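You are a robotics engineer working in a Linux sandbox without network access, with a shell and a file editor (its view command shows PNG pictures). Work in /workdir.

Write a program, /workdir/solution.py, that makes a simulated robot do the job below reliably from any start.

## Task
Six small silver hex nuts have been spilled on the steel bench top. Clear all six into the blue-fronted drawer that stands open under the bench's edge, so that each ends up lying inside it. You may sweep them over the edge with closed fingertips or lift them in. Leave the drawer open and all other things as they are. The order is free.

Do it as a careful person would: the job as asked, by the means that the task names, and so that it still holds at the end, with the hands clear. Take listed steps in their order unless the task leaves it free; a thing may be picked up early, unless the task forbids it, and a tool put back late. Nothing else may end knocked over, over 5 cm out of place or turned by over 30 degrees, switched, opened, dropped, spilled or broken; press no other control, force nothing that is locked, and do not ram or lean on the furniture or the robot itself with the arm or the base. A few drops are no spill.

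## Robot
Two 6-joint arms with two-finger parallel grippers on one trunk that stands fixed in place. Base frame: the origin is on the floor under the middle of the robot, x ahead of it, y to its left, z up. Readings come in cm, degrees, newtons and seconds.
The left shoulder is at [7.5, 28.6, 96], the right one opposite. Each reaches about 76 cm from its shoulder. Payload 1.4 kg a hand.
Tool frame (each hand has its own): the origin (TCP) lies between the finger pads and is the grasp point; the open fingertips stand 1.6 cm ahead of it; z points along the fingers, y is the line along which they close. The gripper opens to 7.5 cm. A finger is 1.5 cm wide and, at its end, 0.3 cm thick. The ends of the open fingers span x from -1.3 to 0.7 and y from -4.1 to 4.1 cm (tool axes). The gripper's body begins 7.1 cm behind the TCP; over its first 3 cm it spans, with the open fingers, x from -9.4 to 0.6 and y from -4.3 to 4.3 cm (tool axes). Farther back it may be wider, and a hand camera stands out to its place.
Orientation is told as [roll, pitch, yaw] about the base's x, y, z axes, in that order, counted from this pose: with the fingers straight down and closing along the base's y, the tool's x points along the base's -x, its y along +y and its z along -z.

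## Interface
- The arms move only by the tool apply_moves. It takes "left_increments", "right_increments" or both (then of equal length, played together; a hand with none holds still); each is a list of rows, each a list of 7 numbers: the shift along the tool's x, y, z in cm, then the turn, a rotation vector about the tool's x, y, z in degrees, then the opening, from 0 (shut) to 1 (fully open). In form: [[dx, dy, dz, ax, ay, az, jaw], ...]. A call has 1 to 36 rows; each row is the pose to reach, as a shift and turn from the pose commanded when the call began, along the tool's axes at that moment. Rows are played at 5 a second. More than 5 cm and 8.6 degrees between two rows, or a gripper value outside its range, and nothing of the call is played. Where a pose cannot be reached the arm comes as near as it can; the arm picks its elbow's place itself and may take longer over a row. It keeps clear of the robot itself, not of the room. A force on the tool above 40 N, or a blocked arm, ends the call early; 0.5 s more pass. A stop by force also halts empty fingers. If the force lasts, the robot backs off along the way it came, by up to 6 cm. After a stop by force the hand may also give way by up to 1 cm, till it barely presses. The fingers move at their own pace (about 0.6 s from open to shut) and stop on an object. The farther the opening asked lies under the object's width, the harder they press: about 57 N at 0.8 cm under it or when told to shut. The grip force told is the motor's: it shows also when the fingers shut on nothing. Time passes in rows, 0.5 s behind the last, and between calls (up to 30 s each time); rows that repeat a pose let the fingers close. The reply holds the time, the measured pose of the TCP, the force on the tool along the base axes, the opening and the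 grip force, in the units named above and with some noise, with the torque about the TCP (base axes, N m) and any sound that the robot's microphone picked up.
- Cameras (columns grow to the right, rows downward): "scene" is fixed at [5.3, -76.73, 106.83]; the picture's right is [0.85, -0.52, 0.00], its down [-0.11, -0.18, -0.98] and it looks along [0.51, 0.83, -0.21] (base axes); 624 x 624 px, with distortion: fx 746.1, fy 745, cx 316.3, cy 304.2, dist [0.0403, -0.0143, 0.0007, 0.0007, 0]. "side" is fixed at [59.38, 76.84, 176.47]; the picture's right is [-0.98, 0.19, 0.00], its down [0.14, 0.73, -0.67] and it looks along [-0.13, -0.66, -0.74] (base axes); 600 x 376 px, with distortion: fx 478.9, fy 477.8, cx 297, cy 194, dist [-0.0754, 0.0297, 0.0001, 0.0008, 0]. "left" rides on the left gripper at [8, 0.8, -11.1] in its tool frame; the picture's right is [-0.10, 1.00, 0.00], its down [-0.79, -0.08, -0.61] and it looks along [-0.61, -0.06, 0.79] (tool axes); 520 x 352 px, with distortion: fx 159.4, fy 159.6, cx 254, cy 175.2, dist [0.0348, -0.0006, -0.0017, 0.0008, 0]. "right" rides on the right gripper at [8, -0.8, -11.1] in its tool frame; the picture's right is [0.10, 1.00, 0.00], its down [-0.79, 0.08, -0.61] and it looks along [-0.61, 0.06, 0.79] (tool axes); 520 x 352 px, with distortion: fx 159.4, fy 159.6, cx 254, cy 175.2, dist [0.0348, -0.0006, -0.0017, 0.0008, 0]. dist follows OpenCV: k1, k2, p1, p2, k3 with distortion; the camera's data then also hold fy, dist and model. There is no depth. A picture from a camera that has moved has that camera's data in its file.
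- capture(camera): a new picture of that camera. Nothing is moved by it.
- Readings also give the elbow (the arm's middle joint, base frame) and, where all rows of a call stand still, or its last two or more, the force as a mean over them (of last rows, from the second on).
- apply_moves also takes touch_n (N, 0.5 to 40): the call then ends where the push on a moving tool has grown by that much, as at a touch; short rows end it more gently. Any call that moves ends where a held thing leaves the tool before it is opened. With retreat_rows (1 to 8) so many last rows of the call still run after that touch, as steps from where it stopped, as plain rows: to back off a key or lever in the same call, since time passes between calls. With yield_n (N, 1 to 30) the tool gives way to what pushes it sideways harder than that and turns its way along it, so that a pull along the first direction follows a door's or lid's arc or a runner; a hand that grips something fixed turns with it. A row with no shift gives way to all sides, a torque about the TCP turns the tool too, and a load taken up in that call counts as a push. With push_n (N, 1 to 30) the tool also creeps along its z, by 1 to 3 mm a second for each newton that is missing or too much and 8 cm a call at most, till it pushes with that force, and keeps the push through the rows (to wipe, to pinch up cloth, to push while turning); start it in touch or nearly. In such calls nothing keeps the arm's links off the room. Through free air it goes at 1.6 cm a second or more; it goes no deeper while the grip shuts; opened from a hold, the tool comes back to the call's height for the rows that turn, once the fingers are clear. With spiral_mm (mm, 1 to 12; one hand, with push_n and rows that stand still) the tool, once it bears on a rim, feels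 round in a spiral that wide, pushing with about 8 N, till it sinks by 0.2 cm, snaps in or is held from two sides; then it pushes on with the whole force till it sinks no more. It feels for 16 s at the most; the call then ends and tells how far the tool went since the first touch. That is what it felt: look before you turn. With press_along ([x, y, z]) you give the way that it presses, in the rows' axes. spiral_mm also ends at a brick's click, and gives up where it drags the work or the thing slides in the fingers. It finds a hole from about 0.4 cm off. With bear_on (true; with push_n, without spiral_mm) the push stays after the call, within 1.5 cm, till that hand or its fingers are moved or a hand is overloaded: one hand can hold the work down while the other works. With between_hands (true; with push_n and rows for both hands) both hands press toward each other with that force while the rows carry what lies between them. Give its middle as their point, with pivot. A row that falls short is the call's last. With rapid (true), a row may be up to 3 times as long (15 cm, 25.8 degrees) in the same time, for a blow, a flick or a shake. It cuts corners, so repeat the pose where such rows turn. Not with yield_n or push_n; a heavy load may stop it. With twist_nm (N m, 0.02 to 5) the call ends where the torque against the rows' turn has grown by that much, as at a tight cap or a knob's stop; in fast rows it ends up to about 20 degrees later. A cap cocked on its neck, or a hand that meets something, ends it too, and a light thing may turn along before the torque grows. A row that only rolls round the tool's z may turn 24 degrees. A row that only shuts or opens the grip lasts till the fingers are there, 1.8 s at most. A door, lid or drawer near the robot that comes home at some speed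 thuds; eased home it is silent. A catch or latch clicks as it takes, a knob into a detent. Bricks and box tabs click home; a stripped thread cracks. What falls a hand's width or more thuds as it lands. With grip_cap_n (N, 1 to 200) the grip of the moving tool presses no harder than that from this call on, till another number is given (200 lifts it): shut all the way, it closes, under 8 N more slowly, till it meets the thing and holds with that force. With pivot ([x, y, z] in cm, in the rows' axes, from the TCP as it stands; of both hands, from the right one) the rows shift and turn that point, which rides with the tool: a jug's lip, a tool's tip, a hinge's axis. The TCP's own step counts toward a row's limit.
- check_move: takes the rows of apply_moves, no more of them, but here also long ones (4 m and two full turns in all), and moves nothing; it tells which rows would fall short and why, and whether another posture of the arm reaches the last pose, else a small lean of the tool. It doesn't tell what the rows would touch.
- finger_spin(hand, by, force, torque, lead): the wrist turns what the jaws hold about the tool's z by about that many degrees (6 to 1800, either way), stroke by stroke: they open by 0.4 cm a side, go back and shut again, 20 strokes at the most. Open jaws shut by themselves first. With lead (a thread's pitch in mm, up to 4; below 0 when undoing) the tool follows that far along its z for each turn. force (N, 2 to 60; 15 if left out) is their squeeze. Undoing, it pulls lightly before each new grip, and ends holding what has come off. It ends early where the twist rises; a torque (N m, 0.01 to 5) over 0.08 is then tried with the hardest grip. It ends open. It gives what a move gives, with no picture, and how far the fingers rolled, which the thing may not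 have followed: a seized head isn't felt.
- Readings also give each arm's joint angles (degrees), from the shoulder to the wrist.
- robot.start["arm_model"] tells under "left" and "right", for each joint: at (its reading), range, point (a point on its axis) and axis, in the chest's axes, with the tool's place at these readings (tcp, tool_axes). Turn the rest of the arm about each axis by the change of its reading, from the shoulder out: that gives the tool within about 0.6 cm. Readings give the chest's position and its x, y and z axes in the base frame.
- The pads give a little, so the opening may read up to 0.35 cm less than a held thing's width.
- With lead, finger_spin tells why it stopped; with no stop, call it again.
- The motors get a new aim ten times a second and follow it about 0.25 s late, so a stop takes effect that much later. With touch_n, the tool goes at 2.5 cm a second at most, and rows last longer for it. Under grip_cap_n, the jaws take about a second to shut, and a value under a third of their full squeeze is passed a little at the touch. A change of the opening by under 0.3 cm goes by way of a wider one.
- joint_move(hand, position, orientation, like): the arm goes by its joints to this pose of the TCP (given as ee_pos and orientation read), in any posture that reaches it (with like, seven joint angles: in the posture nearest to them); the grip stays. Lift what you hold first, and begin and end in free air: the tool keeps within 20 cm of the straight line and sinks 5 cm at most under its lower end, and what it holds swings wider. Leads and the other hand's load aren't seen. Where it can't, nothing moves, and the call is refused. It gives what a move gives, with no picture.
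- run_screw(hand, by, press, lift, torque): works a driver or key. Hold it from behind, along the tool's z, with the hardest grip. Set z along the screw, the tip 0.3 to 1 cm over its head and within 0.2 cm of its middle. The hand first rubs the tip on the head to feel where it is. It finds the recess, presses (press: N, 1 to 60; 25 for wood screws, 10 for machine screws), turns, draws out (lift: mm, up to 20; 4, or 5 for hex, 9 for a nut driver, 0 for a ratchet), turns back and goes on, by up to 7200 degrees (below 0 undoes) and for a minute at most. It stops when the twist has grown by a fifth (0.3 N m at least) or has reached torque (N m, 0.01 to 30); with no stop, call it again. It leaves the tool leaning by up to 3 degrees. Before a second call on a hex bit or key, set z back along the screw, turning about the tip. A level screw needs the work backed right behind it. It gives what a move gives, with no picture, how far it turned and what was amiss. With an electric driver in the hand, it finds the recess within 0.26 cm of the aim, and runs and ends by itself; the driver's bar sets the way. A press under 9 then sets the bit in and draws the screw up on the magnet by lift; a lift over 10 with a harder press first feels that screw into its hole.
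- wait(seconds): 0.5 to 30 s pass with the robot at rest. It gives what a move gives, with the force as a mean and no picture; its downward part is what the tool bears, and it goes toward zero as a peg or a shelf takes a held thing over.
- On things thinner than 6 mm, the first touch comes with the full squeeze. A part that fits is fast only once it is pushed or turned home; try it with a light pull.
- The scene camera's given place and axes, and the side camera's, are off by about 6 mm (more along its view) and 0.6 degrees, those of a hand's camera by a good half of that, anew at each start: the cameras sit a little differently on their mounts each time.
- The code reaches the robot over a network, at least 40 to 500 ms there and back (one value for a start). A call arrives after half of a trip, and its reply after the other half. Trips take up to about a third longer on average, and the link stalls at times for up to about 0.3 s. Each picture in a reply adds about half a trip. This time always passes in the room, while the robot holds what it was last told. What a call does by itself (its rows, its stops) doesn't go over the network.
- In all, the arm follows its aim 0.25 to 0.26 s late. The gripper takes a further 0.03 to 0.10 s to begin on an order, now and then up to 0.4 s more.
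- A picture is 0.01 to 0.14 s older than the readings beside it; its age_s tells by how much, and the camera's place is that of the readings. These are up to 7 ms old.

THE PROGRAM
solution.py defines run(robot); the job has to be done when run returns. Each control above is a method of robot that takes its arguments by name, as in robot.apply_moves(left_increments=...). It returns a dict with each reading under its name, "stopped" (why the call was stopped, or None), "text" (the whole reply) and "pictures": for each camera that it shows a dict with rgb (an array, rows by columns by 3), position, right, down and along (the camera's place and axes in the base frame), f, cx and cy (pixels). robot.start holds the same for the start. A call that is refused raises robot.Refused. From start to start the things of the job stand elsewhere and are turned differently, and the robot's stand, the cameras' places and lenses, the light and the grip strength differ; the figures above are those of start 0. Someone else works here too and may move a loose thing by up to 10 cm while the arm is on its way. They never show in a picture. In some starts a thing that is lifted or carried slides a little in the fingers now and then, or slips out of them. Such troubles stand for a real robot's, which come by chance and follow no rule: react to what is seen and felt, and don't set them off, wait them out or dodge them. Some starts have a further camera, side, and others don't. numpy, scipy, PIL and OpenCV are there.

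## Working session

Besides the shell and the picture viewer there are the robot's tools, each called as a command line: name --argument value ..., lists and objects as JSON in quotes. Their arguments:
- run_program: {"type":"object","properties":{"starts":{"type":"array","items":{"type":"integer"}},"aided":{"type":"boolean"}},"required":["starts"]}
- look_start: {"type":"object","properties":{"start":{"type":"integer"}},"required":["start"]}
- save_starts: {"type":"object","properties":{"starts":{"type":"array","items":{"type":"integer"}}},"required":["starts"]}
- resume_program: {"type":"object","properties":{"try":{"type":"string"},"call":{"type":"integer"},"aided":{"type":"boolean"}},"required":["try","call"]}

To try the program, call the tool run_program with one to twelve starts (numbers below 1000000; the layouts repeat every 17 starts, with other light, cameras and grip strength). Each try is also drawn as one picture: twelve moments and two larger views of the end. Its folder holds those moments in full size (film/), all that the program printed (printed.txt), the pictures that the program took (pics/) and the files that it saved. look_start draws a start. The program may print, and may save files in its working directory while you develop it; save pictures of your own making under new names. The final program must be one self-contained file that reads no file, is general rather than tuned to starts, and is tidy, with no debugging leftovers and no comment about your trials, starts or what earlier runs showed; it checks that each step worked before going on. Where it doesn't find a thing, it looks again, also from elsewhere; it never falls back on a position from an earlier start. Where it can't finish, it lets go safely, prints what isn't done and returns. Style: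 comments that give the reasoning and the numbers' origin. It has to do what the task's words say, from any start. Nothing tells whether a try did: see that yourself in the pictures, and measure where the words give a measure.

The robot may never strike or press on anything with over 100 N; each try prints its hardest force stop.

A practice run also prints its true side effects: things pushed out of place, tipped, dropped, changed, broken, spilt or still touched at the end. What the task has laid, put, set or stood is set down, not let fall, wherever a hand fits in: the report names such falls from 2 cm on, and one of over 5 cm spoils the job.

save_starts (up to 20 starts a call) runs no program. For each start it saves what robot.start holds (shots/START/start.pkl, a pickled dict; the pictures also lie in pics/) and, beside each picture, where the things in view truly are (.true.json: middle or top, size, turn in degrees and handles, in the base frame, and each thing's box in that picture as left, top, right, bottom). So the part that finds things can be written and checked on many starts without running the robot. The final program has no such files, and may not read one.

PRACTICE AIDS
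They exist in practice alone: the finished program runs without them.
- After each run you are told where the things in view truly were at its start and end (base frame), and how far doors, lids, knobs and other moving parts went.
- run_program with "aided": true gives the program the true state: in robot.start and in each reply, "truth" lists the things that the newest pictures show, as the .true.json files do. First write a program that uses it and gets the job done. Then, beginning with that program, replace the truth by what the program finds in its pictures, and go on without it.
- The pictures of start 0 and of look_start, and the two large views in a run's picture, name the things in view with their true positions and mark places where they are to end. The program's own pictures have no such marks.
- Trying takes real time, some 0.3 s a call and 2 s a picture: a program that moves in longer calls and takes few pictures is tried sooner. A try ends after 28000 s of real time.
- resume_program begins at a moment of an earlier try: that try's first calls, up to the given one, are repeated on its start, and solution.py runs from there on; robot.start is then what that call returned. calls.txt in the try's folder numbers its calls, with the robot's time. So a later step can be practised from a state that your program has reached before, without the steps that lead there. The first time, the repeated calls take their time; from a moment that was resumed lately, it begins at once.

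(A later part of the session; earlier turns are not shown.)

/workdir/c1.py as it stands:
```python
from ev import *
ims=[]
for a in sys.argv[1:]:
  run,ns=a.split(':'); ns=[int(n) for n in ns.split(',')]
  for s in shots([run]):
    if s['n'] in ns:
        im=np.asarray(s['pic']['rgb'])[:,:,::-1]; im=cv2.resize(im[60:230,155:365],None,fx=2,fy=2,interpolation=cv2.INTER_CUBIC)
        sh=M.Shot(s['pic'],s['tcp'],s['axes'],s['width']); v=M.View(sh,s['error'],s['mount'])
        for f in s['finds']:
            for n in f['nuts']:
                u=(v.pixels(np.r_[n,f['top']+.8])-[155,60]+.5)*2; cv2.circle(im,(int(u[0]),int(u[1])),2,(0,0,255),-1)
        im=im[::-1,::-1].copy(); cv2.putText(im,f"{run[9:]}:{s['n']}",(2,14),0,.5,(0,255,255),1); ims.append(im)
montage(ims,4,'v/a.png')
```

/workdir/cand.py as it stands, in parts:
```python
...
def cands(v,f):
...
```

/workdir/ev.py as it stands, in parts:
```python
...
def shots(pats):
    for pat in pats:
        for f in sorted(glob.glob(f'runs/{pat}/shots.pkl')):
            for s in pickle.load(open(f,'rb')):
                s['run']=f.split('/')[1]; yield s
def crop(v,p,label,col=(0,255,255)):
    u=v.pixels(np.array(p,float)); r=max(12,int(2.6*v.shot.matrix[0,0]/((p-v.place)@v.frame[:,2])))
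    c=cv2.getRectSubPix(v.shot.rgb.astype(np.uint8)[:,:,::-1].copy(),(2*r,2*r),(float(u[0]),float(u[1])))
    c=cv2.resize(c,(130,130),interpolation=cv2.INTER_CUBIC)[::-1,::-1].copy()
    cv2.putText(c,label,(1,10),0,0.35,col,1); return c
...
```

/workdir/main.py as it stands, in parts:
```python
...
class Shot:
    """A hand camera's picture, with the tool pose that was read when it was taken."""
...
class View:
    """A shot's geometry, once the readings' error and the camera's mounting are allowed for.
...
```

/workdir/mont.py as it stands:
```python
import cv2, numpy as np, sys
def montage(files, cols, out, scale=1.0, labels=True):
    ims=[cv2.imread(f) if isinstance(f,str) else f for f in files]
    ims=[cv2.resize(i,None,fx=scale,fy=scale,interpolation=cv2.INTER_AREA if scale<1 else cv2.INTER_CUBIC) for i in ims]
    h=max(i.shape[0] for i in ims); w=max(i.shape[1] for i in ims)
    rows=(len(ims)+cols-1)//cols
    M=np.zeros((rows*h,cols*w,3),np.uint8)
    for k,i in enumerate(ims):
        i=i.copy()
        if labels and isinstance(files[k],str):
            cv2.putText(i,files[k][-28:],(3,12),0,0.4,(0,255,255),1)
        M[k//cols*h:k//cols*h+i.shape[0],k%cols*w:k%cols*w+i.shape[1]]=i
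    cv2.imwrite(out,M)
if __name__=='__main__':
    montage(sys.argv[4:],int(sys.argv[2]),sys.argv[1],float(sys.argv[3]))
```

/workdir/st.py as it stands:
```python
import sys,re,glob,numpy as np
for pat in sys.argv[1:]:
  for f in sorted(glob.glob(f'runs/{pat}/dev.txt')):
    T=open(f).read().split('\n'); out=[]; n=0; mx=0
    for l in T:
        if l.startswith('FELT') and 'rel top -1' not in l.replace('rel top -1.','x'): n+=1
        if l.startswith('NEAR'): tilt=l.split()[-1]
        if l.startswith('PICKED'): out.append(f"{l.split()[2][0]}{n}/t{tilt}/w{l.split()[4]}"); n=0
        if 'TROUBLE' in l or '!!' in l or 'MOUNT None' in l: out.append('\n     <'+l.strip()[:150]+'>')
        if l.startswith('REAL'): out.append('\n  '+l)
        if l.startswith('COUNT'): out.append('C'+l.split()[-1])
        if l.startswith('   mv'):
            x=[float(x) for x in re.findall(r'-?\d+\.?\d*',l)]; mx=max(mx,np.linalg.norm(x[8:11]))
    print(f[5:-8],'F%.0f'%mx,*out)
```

```bash
cd /workdir && python3 st.py '019*' | cut -c1-160 | head -150; cat cand.py; cat ev.py
```

```text
019_start0 F18 l2/t16/w1.51 
     <!! 43 None ['left hand out of reach, approached as far as the arm can: row 7 (row 7: the arm is stretched; short by 1.1 cm and 0.0 degrees)']> 
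     <!! 63 None ['left hand out of reach, approached as far as the arm can: row 6 (row 6: the arm is stretched; short by 0.8 cm and 0.0 degrees)']> l3/t18/w1.5
  REAL 246 l3/t44/w1.51 
     <!! 333 None ['left hand out of reach, approached as far as the arm can: row 3 (row 3: the arm is stretched; short by 0.7 cm and 0.0 degrees)']> 
     <!! 380 None ['left hand out of reach, approached as far as the arm can: row 1 (row 1: the arm is stretched; short by 0.8 cm and 0.0 degrees)']> 
     <pick TROUBLE 380 the fingers could not be set round the nut> 
     <!! 381 None ['left hand out of reach, approached as far as the arm can: row 2 (row 2: the arm is stretched; short by 1.2 cm and 0.0 degrees)']> 
     <pick TROUBLE 438 the fingers could not be set round the nut> 
     <pick TROUBLE 498 the fingers could not be set round the nut> C1 r16/t16/w1.72 r2/t36/w1.51 r2/t45/w1.74 
     <pick TROUBLE 726 the fingers could not be set round the nut> r10/t45/w1.51 C5 
     <pick TROUBLE 893 the fingers could not be set round the nut> 
     <pick TROUBLE 953 the fingers could not be set round the nut> 
     <pick TROUBLE 1012 the fingers could not be set round the nut> 
     <!! 1013 None ['left hand out of reach, approached as far as the arm can: row 1 (row 1: the arm is stretched; short by 0.5 cm and 0.0 degrees)']> C5 C5 
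     <pick TROUBLE 1117 the fingers could not be set round the nut> 
     <!! 1118 None ['left hand out of reach, approached as far as the arm can: row 1 (row 1: the arm is stretched; short by 0.8 cm and 0.0 degrees)']> l21/t46/w
019_start11 F13 l1/t16/w1.72 l2/t16/w1.52 l2/t30/w1.76 r3/t16/w1.72 
     <!! 154 None ['right hand out of reach, approached as far as the arm can: row 12 (row 12: the arm is stretched; short by 0.4 cm and 0.0 degrees)']> r3/t33/
  REAL 216 l3/t16/w1.52 l2/t32/w1.52 l2/t45/w1.52 C3 
     <pick TROUBLE 403 no nut lies where one was seen> 
     <pick TROUBLE 410 no nut lies where one was seen> 
     <pick TROUBLE 417 no nut lies where one was seen> C3 C3 
     <pick TROUBLE 456 no nut lies where one was seen> r4/t46/w1.72 
     <pick TROUBLE 545 no nut lies where one was seen> 
     <pick TROUBLE 554 no nut lies where one was seen> C4 l1/t16/w1.68 C5 
     <pick TROUBLE 638 no nut lies where one was seen> 
     <pick TROUBLE 647 no nut lies where one was seen> 
     <pick TROUBLE 656 no nut lies where one was seen> C5 C5 
     <pick TROUBLE 697 no nut lies where one was seen> 
     <pick TROUBLE 706 no nut lies where one was seen> 
     <pick TROUBLE 715 no nut lies where one was seen> C5
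019_start2 F17 
     <MOUNT None> l2/t16/w1.52 l2/t16/w1.72 l3/t18/w1.68 l2/t30/w1.52 
     <MOUNT None> r2/t16/w1.52 
     <!! 211 None ['right hand out of reach, approached as far as the arm can: row 12 (row 12: the arm is stretched; short by 0.9 cm and 0.0 degrees)']> r3/t18/
  REAL 262 l3/t16/w1.52 l1/t16/w1.52 
     <pick TROUBLE 371 no nut lies where one was seen> 
     <pick TROUBLE 382 no nut lies where one was seen> 
     <pick TROUBLE 395 no nut lies where one was seen> C2 
     <pick TROUBLE 416 no nut lies where one was seen> r2/t44/w1.72 C3 
     <pick TROUBLE 558 the fingers could not be set round the nut> 
     <pick TROUBLE 640 the fingers could not be set round the nut> l12/t46/w1.52 
     <pick TROUBLE 785 the fingers could not be set round the nut> 
     <pick TROUBLE 870 the fingers could not be set round the nut> 
     <pick TROUBLE 954 the fingers could not be set round the nut> 
     <pick TROUBLE 1022 the fingers did not shut on a nut> 
     <!! 1023 None ['left hand out of reach, approached as far as the arm can: row 3 (row 3: the arm is stretched; short by 0.7 cm and 0.0 degrees)']> C4 
     <pick TROUBLE 1075 no surface was felt where one was seen> 
     <!! 1094 None ['right hand out of reach, approached as far as the arm can: row 7 (row 7: the arm is stretched; short by 0.3 cm and 0.0 degrees)']> 
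     <!! 1118 stopped in row 4 (right hand): the force on the tool passed its limit at 40 N (the readings are from after the stop); the commanded pose is no> 
     <pick TROUBLE 1118 stopped in row 4 (right hand): the force on the tool passed its limit at 40 N (the readings are from after the stop); the commanded > 
     <pick TROUBLE 1189 the fingers could not be set round the nut> C4 
     <pick TROUBLE 1214 no nut lies where one was seen> 
     <pick TROUBLE 1223 no nut lies where one was seen> 
     <pick TROUBLE 1232 no nut lies where one was seen> 
     <pick TROUBLE 1241 no nut lies where one was seen> C4 C4 
     <pick TROUBLE 1282 no nut lies where one was seen> 
     <pick TROUBLE 1291 no nut lies where one was seen> 
     <pick TROUBLE 1300 no nut lies where one was seen> C4 
     <pick TROUBLE 1383 the fingers did not shut on a nut> 
     <pick TROUBLE 1414 the fingers did not shut on a nut> 
     <pick TROUBLE 1479 the fingers could not be set round the nut> C4
019_start7 F17 
     <pick TROUBLE 40 the fingers did not shut on a nut> l4/t16/w1.74 l3/t30/w1.72 r2/t15/w1.51 
     <!! 179 None ['right hand out of reach, approached as far as the arm can: row 3 (row 3: the arm is stretched; short by 0.8 cm and 0.0 degrees)']> r2/t14/w1
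  REAL 248 C0 r2/t15/w1.67 r1/t28/w1.74 C2 
     <pick TROUBLE 397 the fingers did not shut on a nut> 
     <pick TROUBLE 406 no nut lies where one was seen> 
     <!! 437 None ['left hand out of reach, approached as far as the arm can: row 4 (row 4: the arm is stretched; short by 1.3 cm and 0.0 degrees)']> 
     <pick TROUBLE 452 no surface was felt where one was seen> 
     <pick TROUBLE 461 no nut lies where one was seen> 
     <pick TROUBLE 531 the fingers could not be set round the nut> 
     <pick TROUBLE 599 the fingers could not be set round the nut> C2 
     <pick TROUBLE 681 the fingers could not be set round the nut> 
     <pick TROUBLE 743 the fingers could not be set round the nut> 
     <pick TROUBLE 805 the fingers could not be set round the nut> C2 
     <pick TROUBLE 890 the fingers could not be set round the nut> 
     <pick TROUBLE 959 the fingers could not be set round the nut> 
     <pick TROUBLE 1027 the fingers could not be set round the nut> C2 r46/t14/w1.53 
     <pick TROUBLE 1155 the fingers could not be set round the nut> 
     <pick TROUBLE 1215 the fingers could not be set round the nut> 
     <pick TROUBLE 1277 the fingers could not be set round the nut> C3 
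     <pick TROUBLE 1354 the fingers could not be set round the nut> 
     <pick TROUBLE 1363 no nut lies where one was seen> 
     <pick TROUBLE 1424 the fingers could not be set round the nut> C3 
     <pick TROUBLE 1449 no nut lies where one was seen> 
     <pick TROUBLE 1509 the fingers could not be set round the nut> 
     <pick TROUBLE 1565 the fingers could not be set round the nut> C3
# all bore candidates with score, verdicts; montage of rejected strong ones
from ev import *
def cands(v,f):
    top=f['top']; points=M.grid(np.arange(*f['xs'],.1),np.arange(*f['ys'],.1),top+.8)
    flat,vis=v.sample(v.shot.grey,points)
    if not vis.any(): return []
    usual=[np.median(x[vis>0]) for x in (flat,v.sample(v.shot.greenness,points)[0])]
    sm=cv2.GaussianBlur(flat,(0,0),.8); off=np.round(M.circle(np.zeros(3),6.3,np.radians(np.arange(0,360,30)))[0,:,:2]).astype(int)
    face=np.sort([np.roll(sm,o,(0,1)) for o in off],0)[:2].mean(0); bore=(face-cv2.GaussianBlur(flat,(0,0),1.3))/(abs(face)+20)
    bore*=cv2.erode(vis,np.ones((11,11)),borderValue=0)
    found=(bore==cv2.dilate(bore,np.ones((13,13))))&(bore>.2)
    return [(c,b,M.on_plain_ground(v,c,*usual),M.stands_alone(v,c,True)) for c,b in zip(points[found],bore[found])]
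if __name__=='__main__':
    acc=[];rej=[]
    for s in shots(sys.argv[1:]):
        if not s['finds']: continue
        sh=M.Shot(s['pic'],s['tcp'],s['axes'],s['width']); f=s['finds'][0]; v=M.View(sh,s['error'],s['mount']); v.place,v.frame=f['place'],f['frame']
        for c,b,g,a in cands(v,f):
            if g and a: acc.append(b)
            else: rej.append((b,crop(v,c,f"{s['run'][1:3]}/{s['run'][9:]}:{s['n']} {b:.2f} {int(g)}{int(a)}")))
    print(np.percentile(acc,[0,1,5,25,50,95]),len(acc),len(rej)); rej.sort(key=lambda r:-r[0])
    montage([r[1] for r in rej[:84]],12,'v/a.png')
import pickle,sys,glob,numpy as np,cv2,importlib
from mont import montage
import main as M
np.set_printoptions(precision=2,suppress=True,linewidth=200)
def shots(pats):
    for pat in pats:
        for f in sorted(glob.glob(f'runs/{pat}/shots.pkl')):
            for s in pickle.load(open(f,'rb')):
                s['run']=f.split('/')[1]; yield s
def crop(v,p,label,col=(0,255,255)):
    u=v.pixels(np.array(p,float)); r=max(12,int(2.6*v.shot.matrix[0,0]/((p-v.place)@v.frame[:,2])))
    c=cv2.getRectSubPix(v.shot.rgb.astype(np.uint8)[:,:,::-1].copy(),(2*r,2*r),(float(u[0]),float(u[1])))
    c=cv2.resize(c,(130,130),interpolation=cv2.INTER_CUBIC)[::-1,::-1].copy()
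    cv2.putText(c,label,(1,10),0,0.35,col,1); return c
def bench_shots(pats):
    for s in shots(pats):
        if not s['finds'] or s['finds'][0]['top']<75 or not s['truth']: continue
        sh=M.Shot(s['pic'],s['tcp'],s['axes'],s['width']); v=M.View(sh,s['error'],s['mount'])
        if v.place[2]-s['finds'][0]['top']<5.5: continue
        T=np.array([t['centre'] for t in s['truth'] if t['name']=='nut' and t['centre'][2]>80]).reshape(-1,3)
        f=s['finds'][0]; f['xs']=(f['xs'][0],min(f['xs'][1],s['bench']['edge']+33))
        yield s,v,s['finds'][0],T
if __name__=='__main__':
    fp=[];miss=[];n=0;tp=0
    for s,v,f,T in bench_shots(sys.argv[1:]):
        N=np.array(M.find_nuts(v,f['top'],f['xs'],f['ys'],(s['bench']['edge']+33 if 'E' in sys.argv else None))).reshape(-1,2); n+=1
        tag=f"{s['run'][1:3]}/{s['run'][9:]}:{s['n']} {[w for w in s['who'] if w in('survey','approach','straddle','pick')][0][:3]}"
        used=set()
        for t in T:
            d=np.linalg.norm(N-t[:2],axis=1) if len(N) else np.array([9])
            if d.min()<4.0: used.add(d.argmin()); tp+=1
            elif f['xs'][0]+2.5<t[0]<f['xs'][1]-2.5 and f['ys'][0]+2.5<t[1]<f['ys'][1]-2.5 and v.sample(v.shot.grey,M.circle(np.r_[t[:2],f['top']+.8],2,np.arange(0,6.3,.3)))[1].all(): miss.append(crop(v,np.r_[t[:2],f['top']+.8],tag))
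        for k,p in enumerate(N):
            if k not in used: fp.append(crop(v,np.r_[p,f['top']+.8],tag,(0,0,255)))
    print(n,'shots tp',tp,'fp',len(fp),'miss',len(miss))
    if fp+miss: montage((fp[:48]+miss[:36]),12,'v/a.png')
```

```bash
cd /workdir && python3 c1.py 019_start11:401,403,410,417,456,545 019_start2:371,382,395,416,1214,1282 && grep -n "SURVEY\|TROUBLE" runs/019_start11/dev.txt | sed -n 1,60p | cut -c1-150
```

```text
10:SURVEY 12 left [[49.4, 14.0], [58.2, 9.1], [57.1, 3.7], [37.7, -4.1], [41.7, -9.0], [58.8, -7.9]]
48:SURVEY 48 left [[49.3, 14.0], [58.0, 9.2], [57.0, 3.7], [41.8, -8.7], [65.9, 9.6], [58.5, -7.6]]
84:SURVEY 82 left [[58.1, 8.9], [57.0, 3.4], [41.6, -9.1], [66.0, 9.2], [58.8, -8.0]]
128:SURVEY 125 right [[42.1, -9.8], [58.7, -9.1], [57.9, 8.0]]
176:SURVEY 169 right [[59.2, -8.9], [58.2, 8.5]]
224:SURVEY 214 right [[64.2, -21.9], [58.2, 8.5]]
237:SURVEY 228 left [[58.4, 9.1], [66.5, 9.6], [50.8, 35.2]]
293:SURVEY 280 left [[58.4, 9.2], [66.5, 9.6]]
350:SURVEY 333 left [[65.9, 9.7]]
406:SURVEY 387 left []
418:SURVEY 401 right [[62.8, -20.9]]
420:pick TROUBLE 403 no nut lies where one was seen
424:SURVEY 408 right [[63.9, -21.9]]
426:pick TROUBLE 410 no nut lies where one was seen
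430:SURVEY 415 right [[63.9, -21.8]]
432:pick TROUBLE 417 no nut lies where one was seen
436:SURVEY 422 right [[63.9, -21.8]]
449:SURVEY 438 left [[67.2, -5.3]]
462:SURVEY 454 right [[63.7, -21.8], [67.6, -7.0]]
464:pick TROUBLE 456 no nut lies where one was seen
469:SURVEY 463 right [[63.7, -21.7], [67.5, -7.0]]
553:SURVEY 543 right [[64.0, -21.9]]
555:pick TROUBLE 545 no nut lies where one was seen
560:SURVEY 552 right [[64.1, -21.9]]
562:pick TROUBLE 554 no nut lies where one was seen
567:SURVEY 561 right [[64.1, -21.9]]
580:SURVEY 577 left [[36.7, 20.1]]
625:SURVEY 620 left []
638:SURVEY 636 right [[63.4, -22.1]]
640:pick TROUBLE 638 no nut lies where one was seen
645:SURVEY 645 right [[63.2, -22.3]]
647:pick TROUBLE 647 no nut lies where one was seen
652:SURVEY 654 right [[63.4, -22.2]]
654:pick TROUBLE 656 no nut lies where one was seen
659:SURVEY 663 right [[63.0, -22.3]]
672:SURVEY 679 left []
685:SURVEY 695 right [[64.5, -22.2]]
687:pick TROUBLE 697 no nut lies where one was seen
692:SURVEY 704 right [[64.5, -22.1]]
694:pick TROUBLE 706 no nut lies where one was seen
699:SURVEY 713 right [[64.5, -22.3]]
701:pick TROUBLE 715 no nut lies where one was seen
706:SURVEY 722 right [[64.5, -22.2]]
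```

View /workdir/v/a.png

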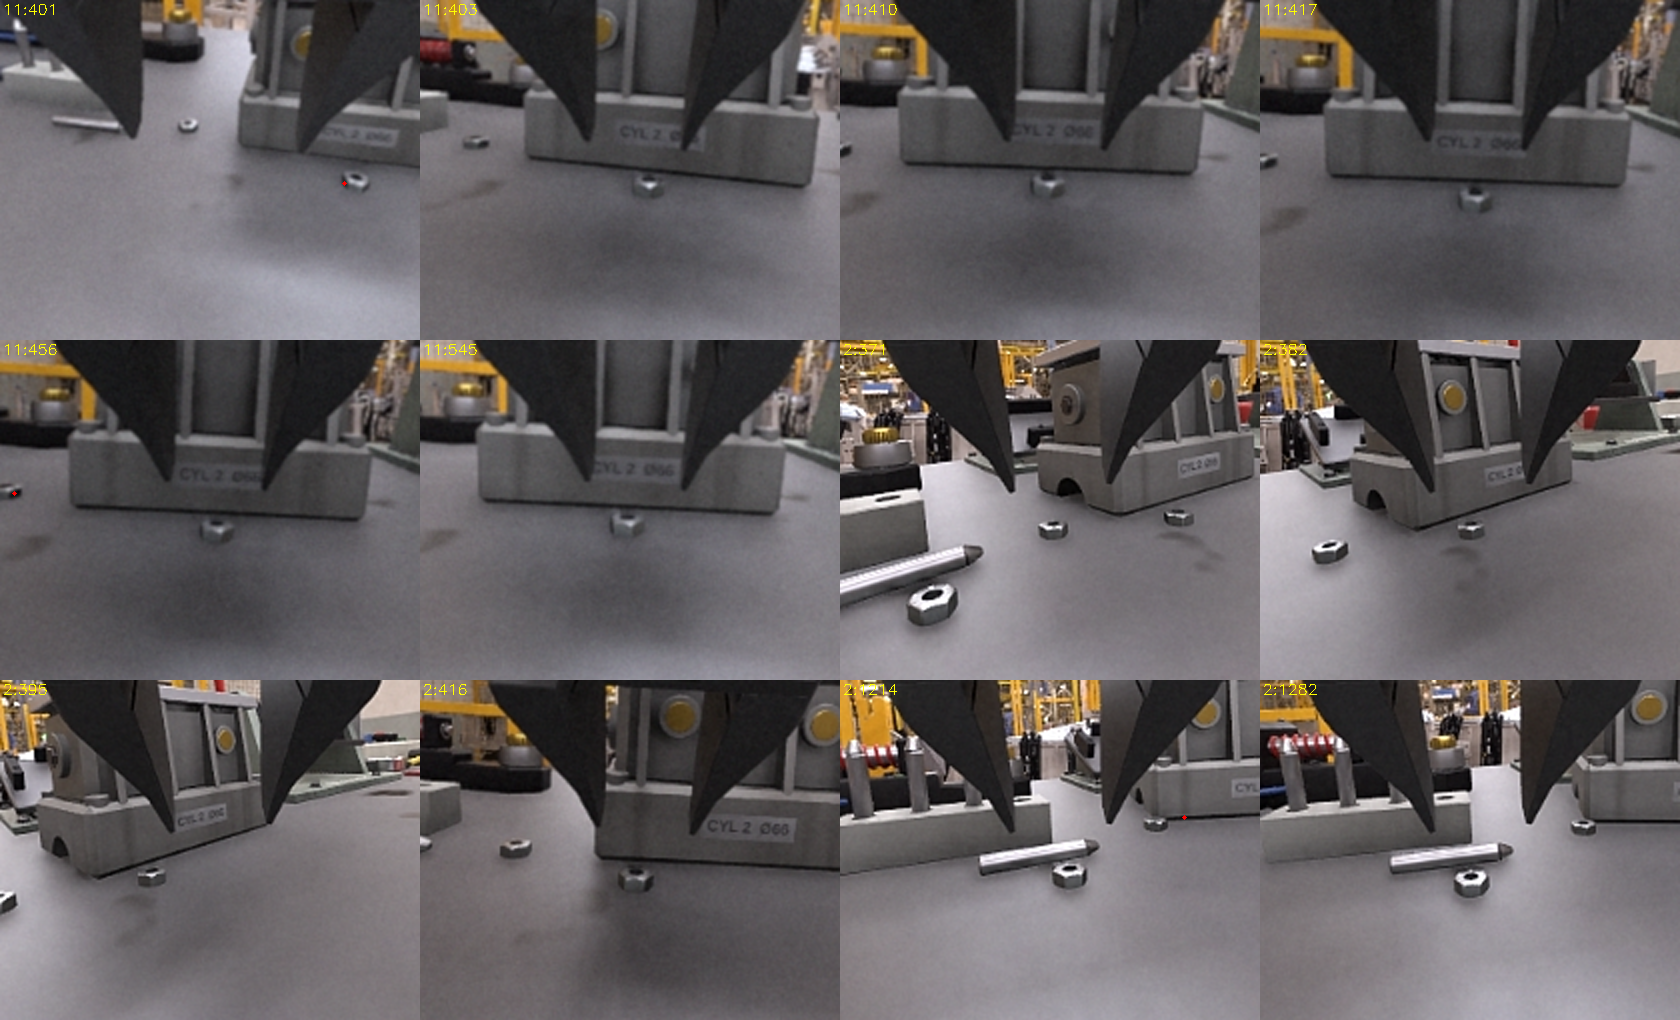

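```bash
cd /workdir && cat > c4.py <<'E'
from cand import *
for a in sys.argv[1:]:
  run,ns=a.split(':'); ns=[int(n) for n in ns.split(',')]
  for s in shots([run]):
    if s['n'] in ns:
        sh=M.Shot(s['pic'],s['tcp'],s['axes'],s['width']); f=s['finds'][0]; v=M.View(sh,s['error'],s['mount'])
        print(run,s['n'],'cam',v.place,'top %.2f'%f['top'],np.round(f['xs'],1),'edge %.1f'%s['bench']['edge'],'truth',[t['centre'][:2] for t in s['truth'] if t['name']=='nut' and t['centre'][2]>80])
        for c,b,g,al in cands(v,f): print('    ',c,'%.2f'%b,g,al)
E
python3 c4.py 019_start11:403,410,417,456,545 019_start2:371,382,395,416,1214,1282
```

```text
019_start11 403 cam [ 46.84 -24.69  89.38] top 82.10 [49.8 67.9] edge 34.9 truth [[63.7, -21.5], [68.0, -6.4], [36.4, 19.5]]
     [ 63.57 -21.8   82.9 ] 0.20 False True
019_start11 410 cam [ 47.41 -22.65  89.21] top 82.10 [50.9 67.9] edge 34.9 truth [[63.7, -21.5], [68.0, -6.4], [36.4, 19.5]]
019_start11 417 cam [ 47.59 -22.26  89.71] top 82.10 [50.9 67.9] edge 34.9 truth [[63.7, -21.5], [68.0, -6.4], [36.4, 19.5]]
     [ 63.77 -21.7   82.9 ] 0.25 False True
019_start11 456 cam [ 47.23 -22.33  89.57] top 82.21 [50.7 75.8] edge 34.8 truth [[63.7, -21.5], [68.0, -6.4], [36.4, 19.5]]
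     [ 63.37 -21.8   83.01] 0.27 False True
     [65.27 -9.6  83.01] 0.28 True True
019_start11 545 cam [ 47.59 -22.69  89.2 ] top 81.92 [51.  75.8] edge 34.8 truth [[63.7, -21.5], [36.4, 19.5]]
     [ 64.07 -21.7   82.72] 0.22 False True
019_start2 371 cam [48.35  8.28 90.11] top 81.75 [53.5 67.2] edge 34.2 truth [[62.0, 6.6], [63.2, -9.6], [67.3, 22.8], [66.5, -1.5]]
     [62.64 -8.3  82.55] 0.23 True False
     [63.04 -9.9  82.55] 0.41 True False
     [63.04  6.6  82.55] 0.76 False True
     [64.74  6.6  82.55] 0.23 False True
019_start2 382 cam [46.19  2.43 90.19] top 81.75 [49.9 67.2] edge 34.2 truth [[62.0, 6.6], [63.2, -9.6], [67.3, 22.8], [66.5, -1.5]]
     [ 63.64 -10.2   82.55] 0.48 False False
     [65.64 -7.4  82.55] 0.32 True False
019_start2 395 cam [44.67  0.16 90.21] top 81.75 [52.5 67.2] edge 34.2 truth [[62.0, 6.6], [63.2, -9.6], [67.3, 22.8], [66.5, -1.5]]
     [ 63.84 -10.2   82.55] 0.54 False False
019_start2 416 cam [ 46.88 -10.42  90.22] top 82.00 [50.6 67.7] edge 34.7 truth [[62.0, 6.6], [63.2, -9.6], [67.3, 22.8], [66.5, -1.5]]
     [64.46 -9.5  82.8 ] 0.31 False True
019_start2 1214 cam [46.07 11.49 89.7 ] top 81.77 [48.9 74.9] edge 34.3 truth [[62.0, 6.6], [69.4, -3.0]]
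     [62.58  6.5  82.57] 0.81 False True
     [64.78  4.2  82.57] 0.27 False False
     [68.48 -5.7  82.57] 0.24 True True
019_start2 1282 cam [46.06  8.14 90.92] top 81.77 [48.8 74.8] edge 34.3 truth [[62.0, 6.6], [69.4, -3.0]]
     [62.54  6.9  82.57] 0.76 False True
     [64.34  5.8  82.57] 0.25 False False
     [69.34 -2.9  82.57] 0.59 False False
```

```bash
cd /workdir && for s in 0 7 2; do echo == $s; awk '/^REAL/{f=1} f' runs/019_start$s/dev.txt | grep -v "^   mv\|GAP\|MOUNT\|DONE\|!!" | cut -c1-110 | sed -n 1,62p; done
```

```text
== 0
REAL 246
BENCH left [40.17 28.28 -3.85 82.04] [-2.49 -2.11  1.22]
SURVEY 258 left [[67.5, 7.5], [39.8, -6.0], [70.8, 17.3], [50.4, -10.6], [67.2, 20.2], [69.2, -7.5]]
NEAR 260 left top 82.04 2 [66.37 20.6 ] off [1.32 0.2 ] tilt 44
FELT 272 left [65.92 20.74 81.15] rel top -0.88 []
FELT 283 left [68.28 20.33 81.22] rel top -0.81 []
PICKED 285 left w 1.51 tip [67.94 20.48 81.31] []
FELT 303 left [35.69  8.12 67.32] rel top -14.71 [([35.3, 7.3, 67.2], 66.3)]
SURVEY 310 left [[69.0, 7.3], [50.7, -10.5], [72.6, 17.2]]
NEAR 312 left top 80.97 1 [68.97  6.5 ] off [ 6.1  -1.09] tilt 43
FELT 320 left [65.71  7.09 81.36] rel top -0.68 []
NEAR 320 left top 81.11 1 [68.72  6.4 ] off [ 2.76 -0.15] tilt 44
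FELT 331 left [65.75  6.98 81.33] rel top -0.71 []
NEAR 331 left top 81.08 1 [69.73  6.07] off [ 3.76 -0.21] tilt 44
FELT 346 left [66.65  6.22 81.4 ] rel top -0.64 []
NEAR 346 left top 81.15 1 [68.97  6.23] off [1.96 0.42] tilt 44
FELT 362 left [66.82  6.29 81.38] rel top -0.65 []
FELT 378 left [66.89  6.51 81.4 ] rel top -0.64 []
NEAR 378 left top 81.15 1 [71.26  6.14] off [4.05 0.38] tilt 45
pick TROUBLE 380 the fingers could not be set round the nut
SURVEY 385 left [[68.8, 7.0]]
NEAR 387 left top 80.97 1 [68.97  6.5 ] off [ 6.28 -0.86] tilt 43
FELT 395 left [65.57  7.12 81.34] rel top -0.70 []
NEAR 395 left top 81.09 1 [68.95  6.38] off [ 3.13 -0.12] tilt 44
FELT 406 left [65.55  7.05 81.33] rel top -0.70 []
FELT 417 left [65.54  6.98 81.32] rel top -0.72 []
FELT 427 left [65.47  6.92 81.34] rel top -0.69 []
FELT 436 left [65.55  6.85 81.36] rel top -0.68 []
pick TROUBLE 438 the fingers could not be set round the nut
SURVEY 443 left [[68.8, 7.0]]
NEAR 445 left top 80.97 1 [68.97  6.6 ] off [ 6.16 -0.57] tilt 43
FELT 453 left [65.6   7.15 81.36] rel top -0.67 []
NEAR 453 left top 81.11 1 [68.77  6.5 ] off [ 2.91 -0.08] tilt 44
FELT 464 left [65.63  7.19 81.34] rel top -0.70 []
FELT 475 left [65.55  7.07 81.34] rel top -0.69 []
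FELT 486 left [65.53  7.   81.33] rel top -0.70 []
FELT 496 left [65.66  6.94 81.37] rel top -0.67 []
pick TROUBLE 498 the fingers could not be set round the nut
SURVEY 503 left [[68.8, 7.1]]
COUNT 505 left 1
BENCH right [39.9  27.96 -3.55 82.25] [-2.25  1.22 -3.83]
SURVEY 517 right [[51.1, -12.0], [65.5, -27.4], [72.3, -10.1], [71.6, -26.9], [69.3, 6.6]]
NEAR 519 right top 82.25 1 [ 50.9 -11.3] off [1.38 0.78] tilt 15
FELT 528 right [ 50.09 -11.54  82.6 ] rel top 0.36 []
NEAR 529 right top 82.35 1 [ 50.51 -11.15] off [-0.14  0.21] tilt 16
PICKED 531 right w 1.72 tip [ 49.61 -11.89  83.72] [([49.7, -12.8, 83.5], 2)]
FELT 550 right [ 35.43 -10.32  67.1 ] rel top -15.14 [([35.5, -11.7, 66.9], 66.3)]
SURVEY 557 right [[65.5, -27.4], [72.3, -10.1], [71.5, -26.8], [69.1, 6.4]]
NEAR 559 right top 82.35 2 [ 64.7 -26.9] off [1.   0.56] tilt 35
FELT 568 right [ 64.25 -26.95  83.15] rel top 0.90 []
NEAR 568 right top 82.90 1 [ 63.69 -26.51] off [-0.99  0.46] tilt 36
FELT 580 right [ 63.34 -26.37  83.19] rel top 0.94 []
NEAR 580 right top 82.94 1 [ 63.71 -26.52] off [-0.08 -0.17] tilt 36
PICKED 582 right w 1.51 tip [ 62.71 -26.66  83.83] []
FELT 600 right [35.5  -6.78 67.36] rel top -14.89 [([35.6, -8.5, 67.1], 66.4)]
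SURVEY 607 right [[72.3, -10.1], [71.3, -26.8], [68.9, 6.2]]
NEAR 609 right top 82.94 1 [ 69.2 -25.6] off [1.73 1.29] tilt 45
NEAR 611 right top 82.94 1 [ 69.3 -25.4] off [1.8  0.36] tilt 45
FELT 622 right [ 68.65 -25.27  83.49] rel top 1.24 []
FELT 635 right [ 68.31 -25.33  83.52] rel top 1.27 []
PICKED 637 right w 1.74 tip [ 67.62 -25.62  83.69] []
FELT 655 right [35.48 -3.64 67.55] rel top -14.70 [([35.6, -5.6, 67.2], 66.3)]
== 7
REAL 248
BENCH left [34.65 22.83 -4.43 82.06] [-0.82 -0.33  1.56]
SURVEY 260 left [[50.8, -8.4], [56.6, -2.9]]
COUNT 262 left 0
BENCH right [34.56 22.66 -4.9  81.93] [-1.74 -0.02 -2.73]
SURVEY 274 right [[51.0, -9.5], [56.7, -4.0]]
NEAR 276 right top 81.93 2 [50.96 -9.1 ] off [1.86 0.92] tilt 13
FELT 284 right [50.05 -9.4  82.15] rel top 0.22 []
NEAR 285 right top 81.90 1 [50.88 -8.98] off [0.25 0.03] tilt 15
PICKED 287 right w 1.67 tip [49.8  -9.66 83.28] [([50.4, -9.6, 83.7], 1)]
FELT 306 right [ 29.79 -11.73  66.77] rel top -15.16 [([30.0, -11.2, 67.1], 66.6)]
SURVEY 313 right [[56.7, -4.1]]
NEAR 315 right top 81.90 1 [57.06 -3.4 ] off [2.56 0.9 ] tilt 28
FELT 323 right [56.35 -3.64 82.35] rel top 0.42 []
NEAR 324 right top 82.10 1 [56.73 -3.46] off [-0.12 -0.01] tilt 28
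PICKED 326 right w 1.74 tip [56.28 -3.94 83.67] [([56.3, -4.1, 83.7], 2)]
FELT 344 right [29.96 -8.32 66.96] rel top -14.97 [([30.2, -8.4, 67.0], 66.3)]
SURVEY 351 right []
COUNT 353 right 2
BENCH left [34.96 23.08 -4.41 81.96] [-0.79 -1.02  1.48]
SURVEY 367 left [[65.8, 12.8]]
NEAR 369 left top 81.96 1 [65.66 12.5 ] off [ 3.05 -0.34] tilt 45
FELT 381 left [63.7  12.2  81.93] rel top -0.03 []
FELT 395 left [66.05 12.35 81.96] rel top -0.00 []
pick TROUBLE 397 the fingers did not shut on a nut
SURVEY 404 left [[66.6, 16.7], [71.0, 12.8]]
pick TROUBLE 406 no nut lies where one was seen
SURVEY 413 left [[71.0, 12.9]]
NEAR 415 left top 81.96 1 [70.66 12.9 ] off [7.99 0.41] tilt 46
FELT 428 left [63.86 13.63 81.91] rel top -0.05 []
NEAR 428 left top 81.66 1 [71.56 12.6 ] off [ 7.48 -0.4 ] tilt 47
FELT 436 left [71.08 12.56 85.2 ] rel top 3.23 []
pick TROUBLE 452 no surface was felt where one was seen
SURVEY 459 left [[66.6, 16.8], [71.1, 12.8]]
pick TROUBLE 461 no nut lies where one was seen
SURVEY 468 left [[71.0, 12.8]]
NEAR 470 left top 81.96 1 [70.66 12.8 ] off [8.17 0.38] tilt 45
FELT 481 left [63.42 13.64 81.91] rel top -0.06 []
NEAR 481 left top 81.66 1 [71.66 12.59] off [ 8.   -0.32] tilt 46
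FELT 493 left [69.76 12.73 81.95] rel top -0.01 []
NEAR 493 left top 81.70 1 [71.66 12.52] off [ 1.61 -0.05] tilt 46
FELT 505 left [69.75 12.76 81.95] rel top -0.01 []
NEAR 505 left top 81.70 1 [71.66 12.42] off [ 1.63 -0.18] tilt 46
FELT 517 left [69.74 12.72 81.97] rel top 0.00 []
NEAR 517 left top 81.72 1 [71.56 12.32] off [ 1.55 -0.23] tilt 46
FELT 529 left [69.72 12.63 81.95] rel top -0.02 []
NEAR 529 left top 81.70 1 [71.56 12.21] off [ 1.57 -0.26] tilt 46
pick TROUBLE 531 the fingers could not be set round the nut
SURVEY 538 left [[71.0, 12.8]]
NEAR 540 left top 81.96 1 [70.66 12.8 ] off [8.01 0.34] tilt 45
FELT 550 left [63.38 13.57 81.88] rel top -0.08 []
FELT 562 left [69.79 12.92 81.95] rel top -0.01 []
NEAR 562 left top 81.70 1 [71.76 12.51] off [ 1.69 -0.24] tilt 45
FELT 574 left [69.8  12.84 81.94] rel top -0.02 []
NEAR 574 left top 81.69 1 [71.76 12.31] off [ 1.69 -0.36] tilt 45
FELT 586 left [69.76 12.57 81.94] rel top -0.02 []
NEAR 586 left top 81.69 1 [71.76 12.11] off [ 1.73 -0.28] tilt 45
FELT 597 left [69.73 12.37 81.96] rel top -0.00 []
NEAR 597 left top 81.71 1 [71.66 12.12] off [ 1.64 -0.08] tilt 46
pick TROUBLE 599 the fingers could not be set round the nut
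SURVEY 606 left [[71.0, 12.8]]
COUNT 608 left 2
== 2
REAL 262
BENCH left [34.24 22.38  4.9  82.05] [ 2.06 -2.41 -1.11]
SURVEY 274 left [[46.4, 11.9], [46.4, 14.8], [61.3, 6.6], [62.4, -9.1]]
NEAR 276 left top 82.05 2 [46.34 11.8 ] off [ 1.36 -0.37] tilt 15
FELT 286 left [45.74 12.45 81.99] rel top -0.05 []
NEAR 287 left top 81.74 1 [46.59 11.56] off [0.54 0.17] tilt 16
FELT 298 left [46.25 12.07 82.01] rel top -0.03 []
NEAR 299 left top 81.76 1 [46.57 11.58] off [-0.09 -0.02] tilt 16
PICKED 301 left w 1.52 tip [45.51 12.12 82.99] [([45.9, 11.6, 83.3], 2)]
FELT 320 left [29.78 17.1  66.72] rel top -15.33 [([30.1, 16.6, 67.0], 66.3)]
SURVEY 327 left [[46.4, 15.0], [61.7, 6.5], [66.2, 22.8]]
NEAR 329 left top 81.76 1 [46.44 14.9 ] off [ 1.48 -0.11] tilt 14
FELT 338 left [45.76 15.15 81.97] rel top -0.07 []
NEAR 339 left top 81.72 1 [46.48 14.88] off [0.09 0.01] tilt 16
PICKED 341 left w 1.52 tip [45.22 15.18 83.11] [([45.7, 14.9, 83.4], 2)]
FELT 360 left [29.9  13.75 66.73] rel top -15.32 [([30.2, 13.2, 67.0], 66.4)]
SURVEY 367 left [[60.8, 7.4]]
NEAR 369 left top 81.75 1 [66.54 -2.2 ] off [10.4 -7. ] tilt 43
pick TROUBLE 371 no nut lies where one was seen
SURVEY 376 left [[61.6, 6.6]]
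NEAR 378 left top 81.75 1 [66.44 -1.7 ] off [ 7.15 -8.18] tilt 41
NEAR 380 left top 81.75 1 [ 62.94 -10.1 ] off [ 7.07 -9.33] tilt 45
pick TROUBLE 382 no nut lies where one was seen
SURVEY 387 left [[61.8, 6.5]]
NEAR 389 left top 81.75 1 [66.44 -1.9 ] off [ 7.94 -7.2 ] tilt 46
NEAR 391 left top 81.75 1 [ 62.94 -10.  ] off [ 6.78 -9.1 ] tilt 46
NEAR 393 left top 81.75 1 [ 65.54 -17.1 ] off [12.42 -4.29] tilt 46
pick TROUBLE 395 no nut lies where one was seen
SURVEY 400 left [[60.7, 7.3]]
COUNT 402 left 2
BENCH right [34.66 22.69  5.11 82.  ] [-3.25 -1.63  1.4 ]
SURVEY 414 right [[63.6, -9.5], [61.3, 5.1]]
pick TROUBLE 416 no nut lies where one was seen
SURVEY 421 right [[63.8, -9.4], [62.2, 6.4]]
NEAR 423 right top 82.00 1 [64.46 -9.5 ] off [2.48 0.26] tilt 44
FELT 431 right [62.99 -9.48 82.46] rel top 0.46 []
FELT 441 right [63.56 -9.41 82.52] rel top 0.52 []
PICKED 443 right w 1.72 tip [63.19 -9.58 82.82] []
FELT 460 right [30.07 -1.71 67.03] rel top -14.96 [([30.3, -2.3, 67.2], 66.2)]
SURVEY 467 right [[61.9, 6.1]]
COUNT 469 right 3
BENCH left [34.18 22.36  4.99 82.09] [ 2.11 -2.23 -1.09]
SURVEY 483 left [[60.9, 7.0], [67.6, 22.9], [66.4, -1.3]]
NEAR 485 left top 81.75 1 [66.38 -1.7 ] off [ 9.02 -7.17] tilt 42
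NEAR 487 left top 81.75 1 [66.88 -2.  ] off [ 7.02 -0.27] tilt 45
FELT 499 left [62.1   0.5  82.09] rel top -0.00 []
NEAR 499 left top 81.84 1 [66.97 -2.08] off [ 5.21 -0.05] tilt 47
FELT 514 left [65.55 -1.36 82.17] rel top 0.08 []
NEAR 514 left top 81.92 1 [67.06 -1.7 ] off [1.2  0.39] tilt 47
FELT 528 left [65.51 -1.2  82.18] rel top 0.09 []
NEAR 528 left top 81.93 1 [67.12 -1.38] off [1.21 0.59] tilt 46
FELT 542 left [65.73 -0.75 82.19] rel top 0.10 []
NEAR 542 left top 81.94 1 [66.99 -1.36] off [1.1  0.03] tilt 46
FELT 556 left [65.81 -0.67 82.2 ] rel top 0.11 []
NEAR 556 left top 81.95 1 [67.06 -1.35] off [ 1.12 -0.02] tilt 46
pick TROUBLE 558 the fingers could not be set round the nut
SURVEY 565 left [[60.7, 7.4], [67.6, 22.9], [66.4, -1.4]]
NEAR 567 left top 81.75 1 [67.08 -2.  ] off [ 7.23 -0.43] tilt 45
FELT 579 left [62.02  0.48 82.1 ] rel top 0.02 []
NEAR 579 left top 81.85 1 [66.93 -1.85] off [5.13 0.17] tilt 46
FELT 594 left [65.65 -1.27 82.19] rel top 0.10 []
NEAR 594 left top 81.94 1 [67.02 -1.48] off [1.02 0.43] tilt 47
```

```bash
cd /workdir && nproc && ls runs | cut -d_ -f1 | uniq -c | tr '\n' ' ' && time python3 ev.py '019*'
```

```text
2
      1 002       1 003       1 004       4 005       2 006       1 007       4 008       6 009       1 011       1 012       6 013      11 014       1 015       8 016       4 017      12 018       4 019 589 shots tp 595 fp 20 miss 64
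real	0m19.445s
user	0m16.918s
sys	0m3.835s
```

View /workdir/v/a.png

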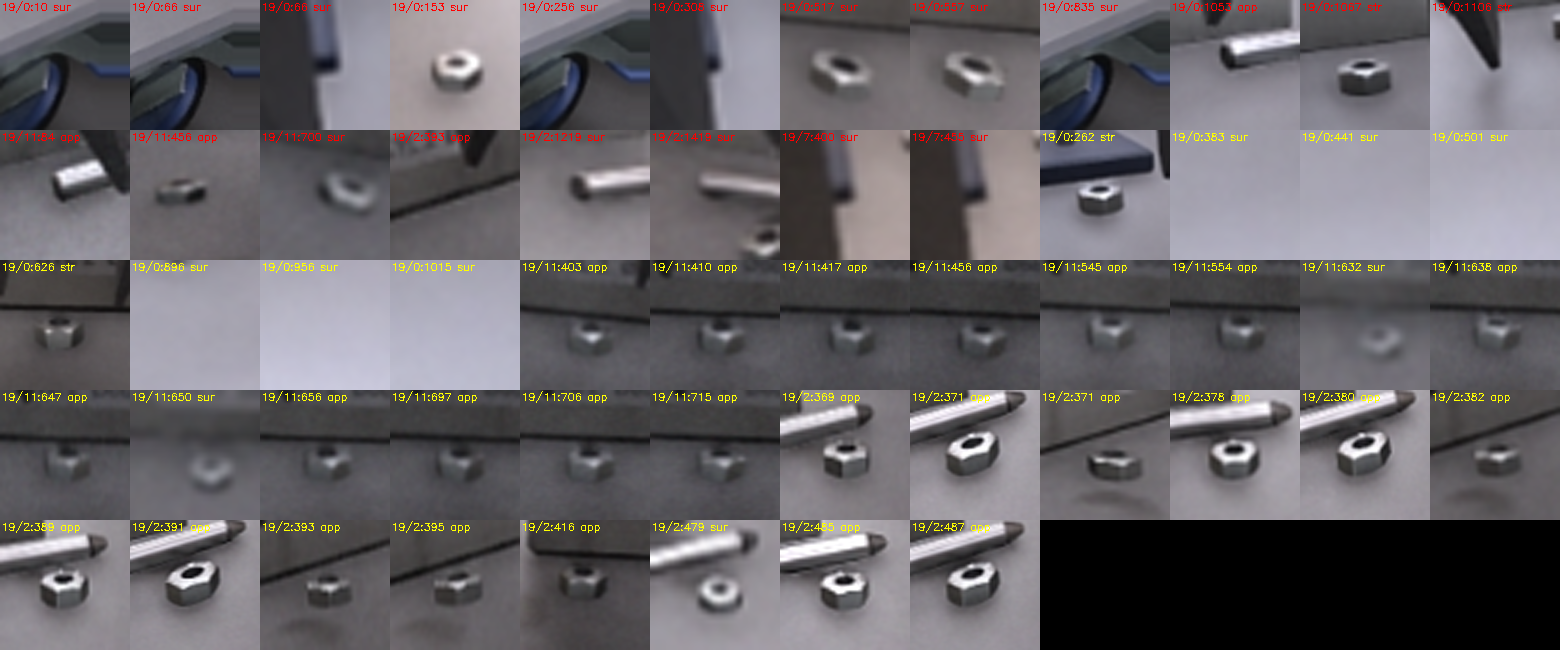

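```bash
cd /workdir && cat > c5.py <<'E'
# rejected candidates that are NOT true nuts, strongest first (deduplicated)
from cand import *
rej=[];seen=[]
for s in shots(sys.argv[1:]):
    if not s['finds'] or s['finds'][0]['top']<75: continue
    sh=M.Shot(s['pic'],s['tcp'],s['axes'],s['width']); f=dict(s['finds'][0]); v=M.View(sh,s['error'],s['mount'])
    if f['xs'][1]>s['bench']['edge']+32: f['xs']=(f['xs'][0],s['bench']['edge']+41)
    T=np.array([t['centre'][:2] for t in s['truth'] if t['name']=='nut' and t['centre'][2]>80]+[[0,0]])
    for c,b,g,a in cands(v,f):
        if np.linalg.norm(T-c[:2],axis=1).min()>3.5 and b>.3: rej.append((b,s['run'],c,crop(v,c,f"{s['run'][9:]}:{s['n']} {b:.2f} {int(g)}{int(a)} d{c[0]-s['bench']['edge']:.0f}")))
rej.sort(key=lambda r:-r[0]); out=[]
for b,r,c,im in rej:
    if all(r!=r2 or np.linalg.norm(c-c2)>1.5 for r2,c2 in seen): seen.append((r,c)); out.append(im)
print(len(rej),len(out)); montage(out[:84],12,'v/a.png')
E
python3 c5.py '019*'
```

```text
82 31
```

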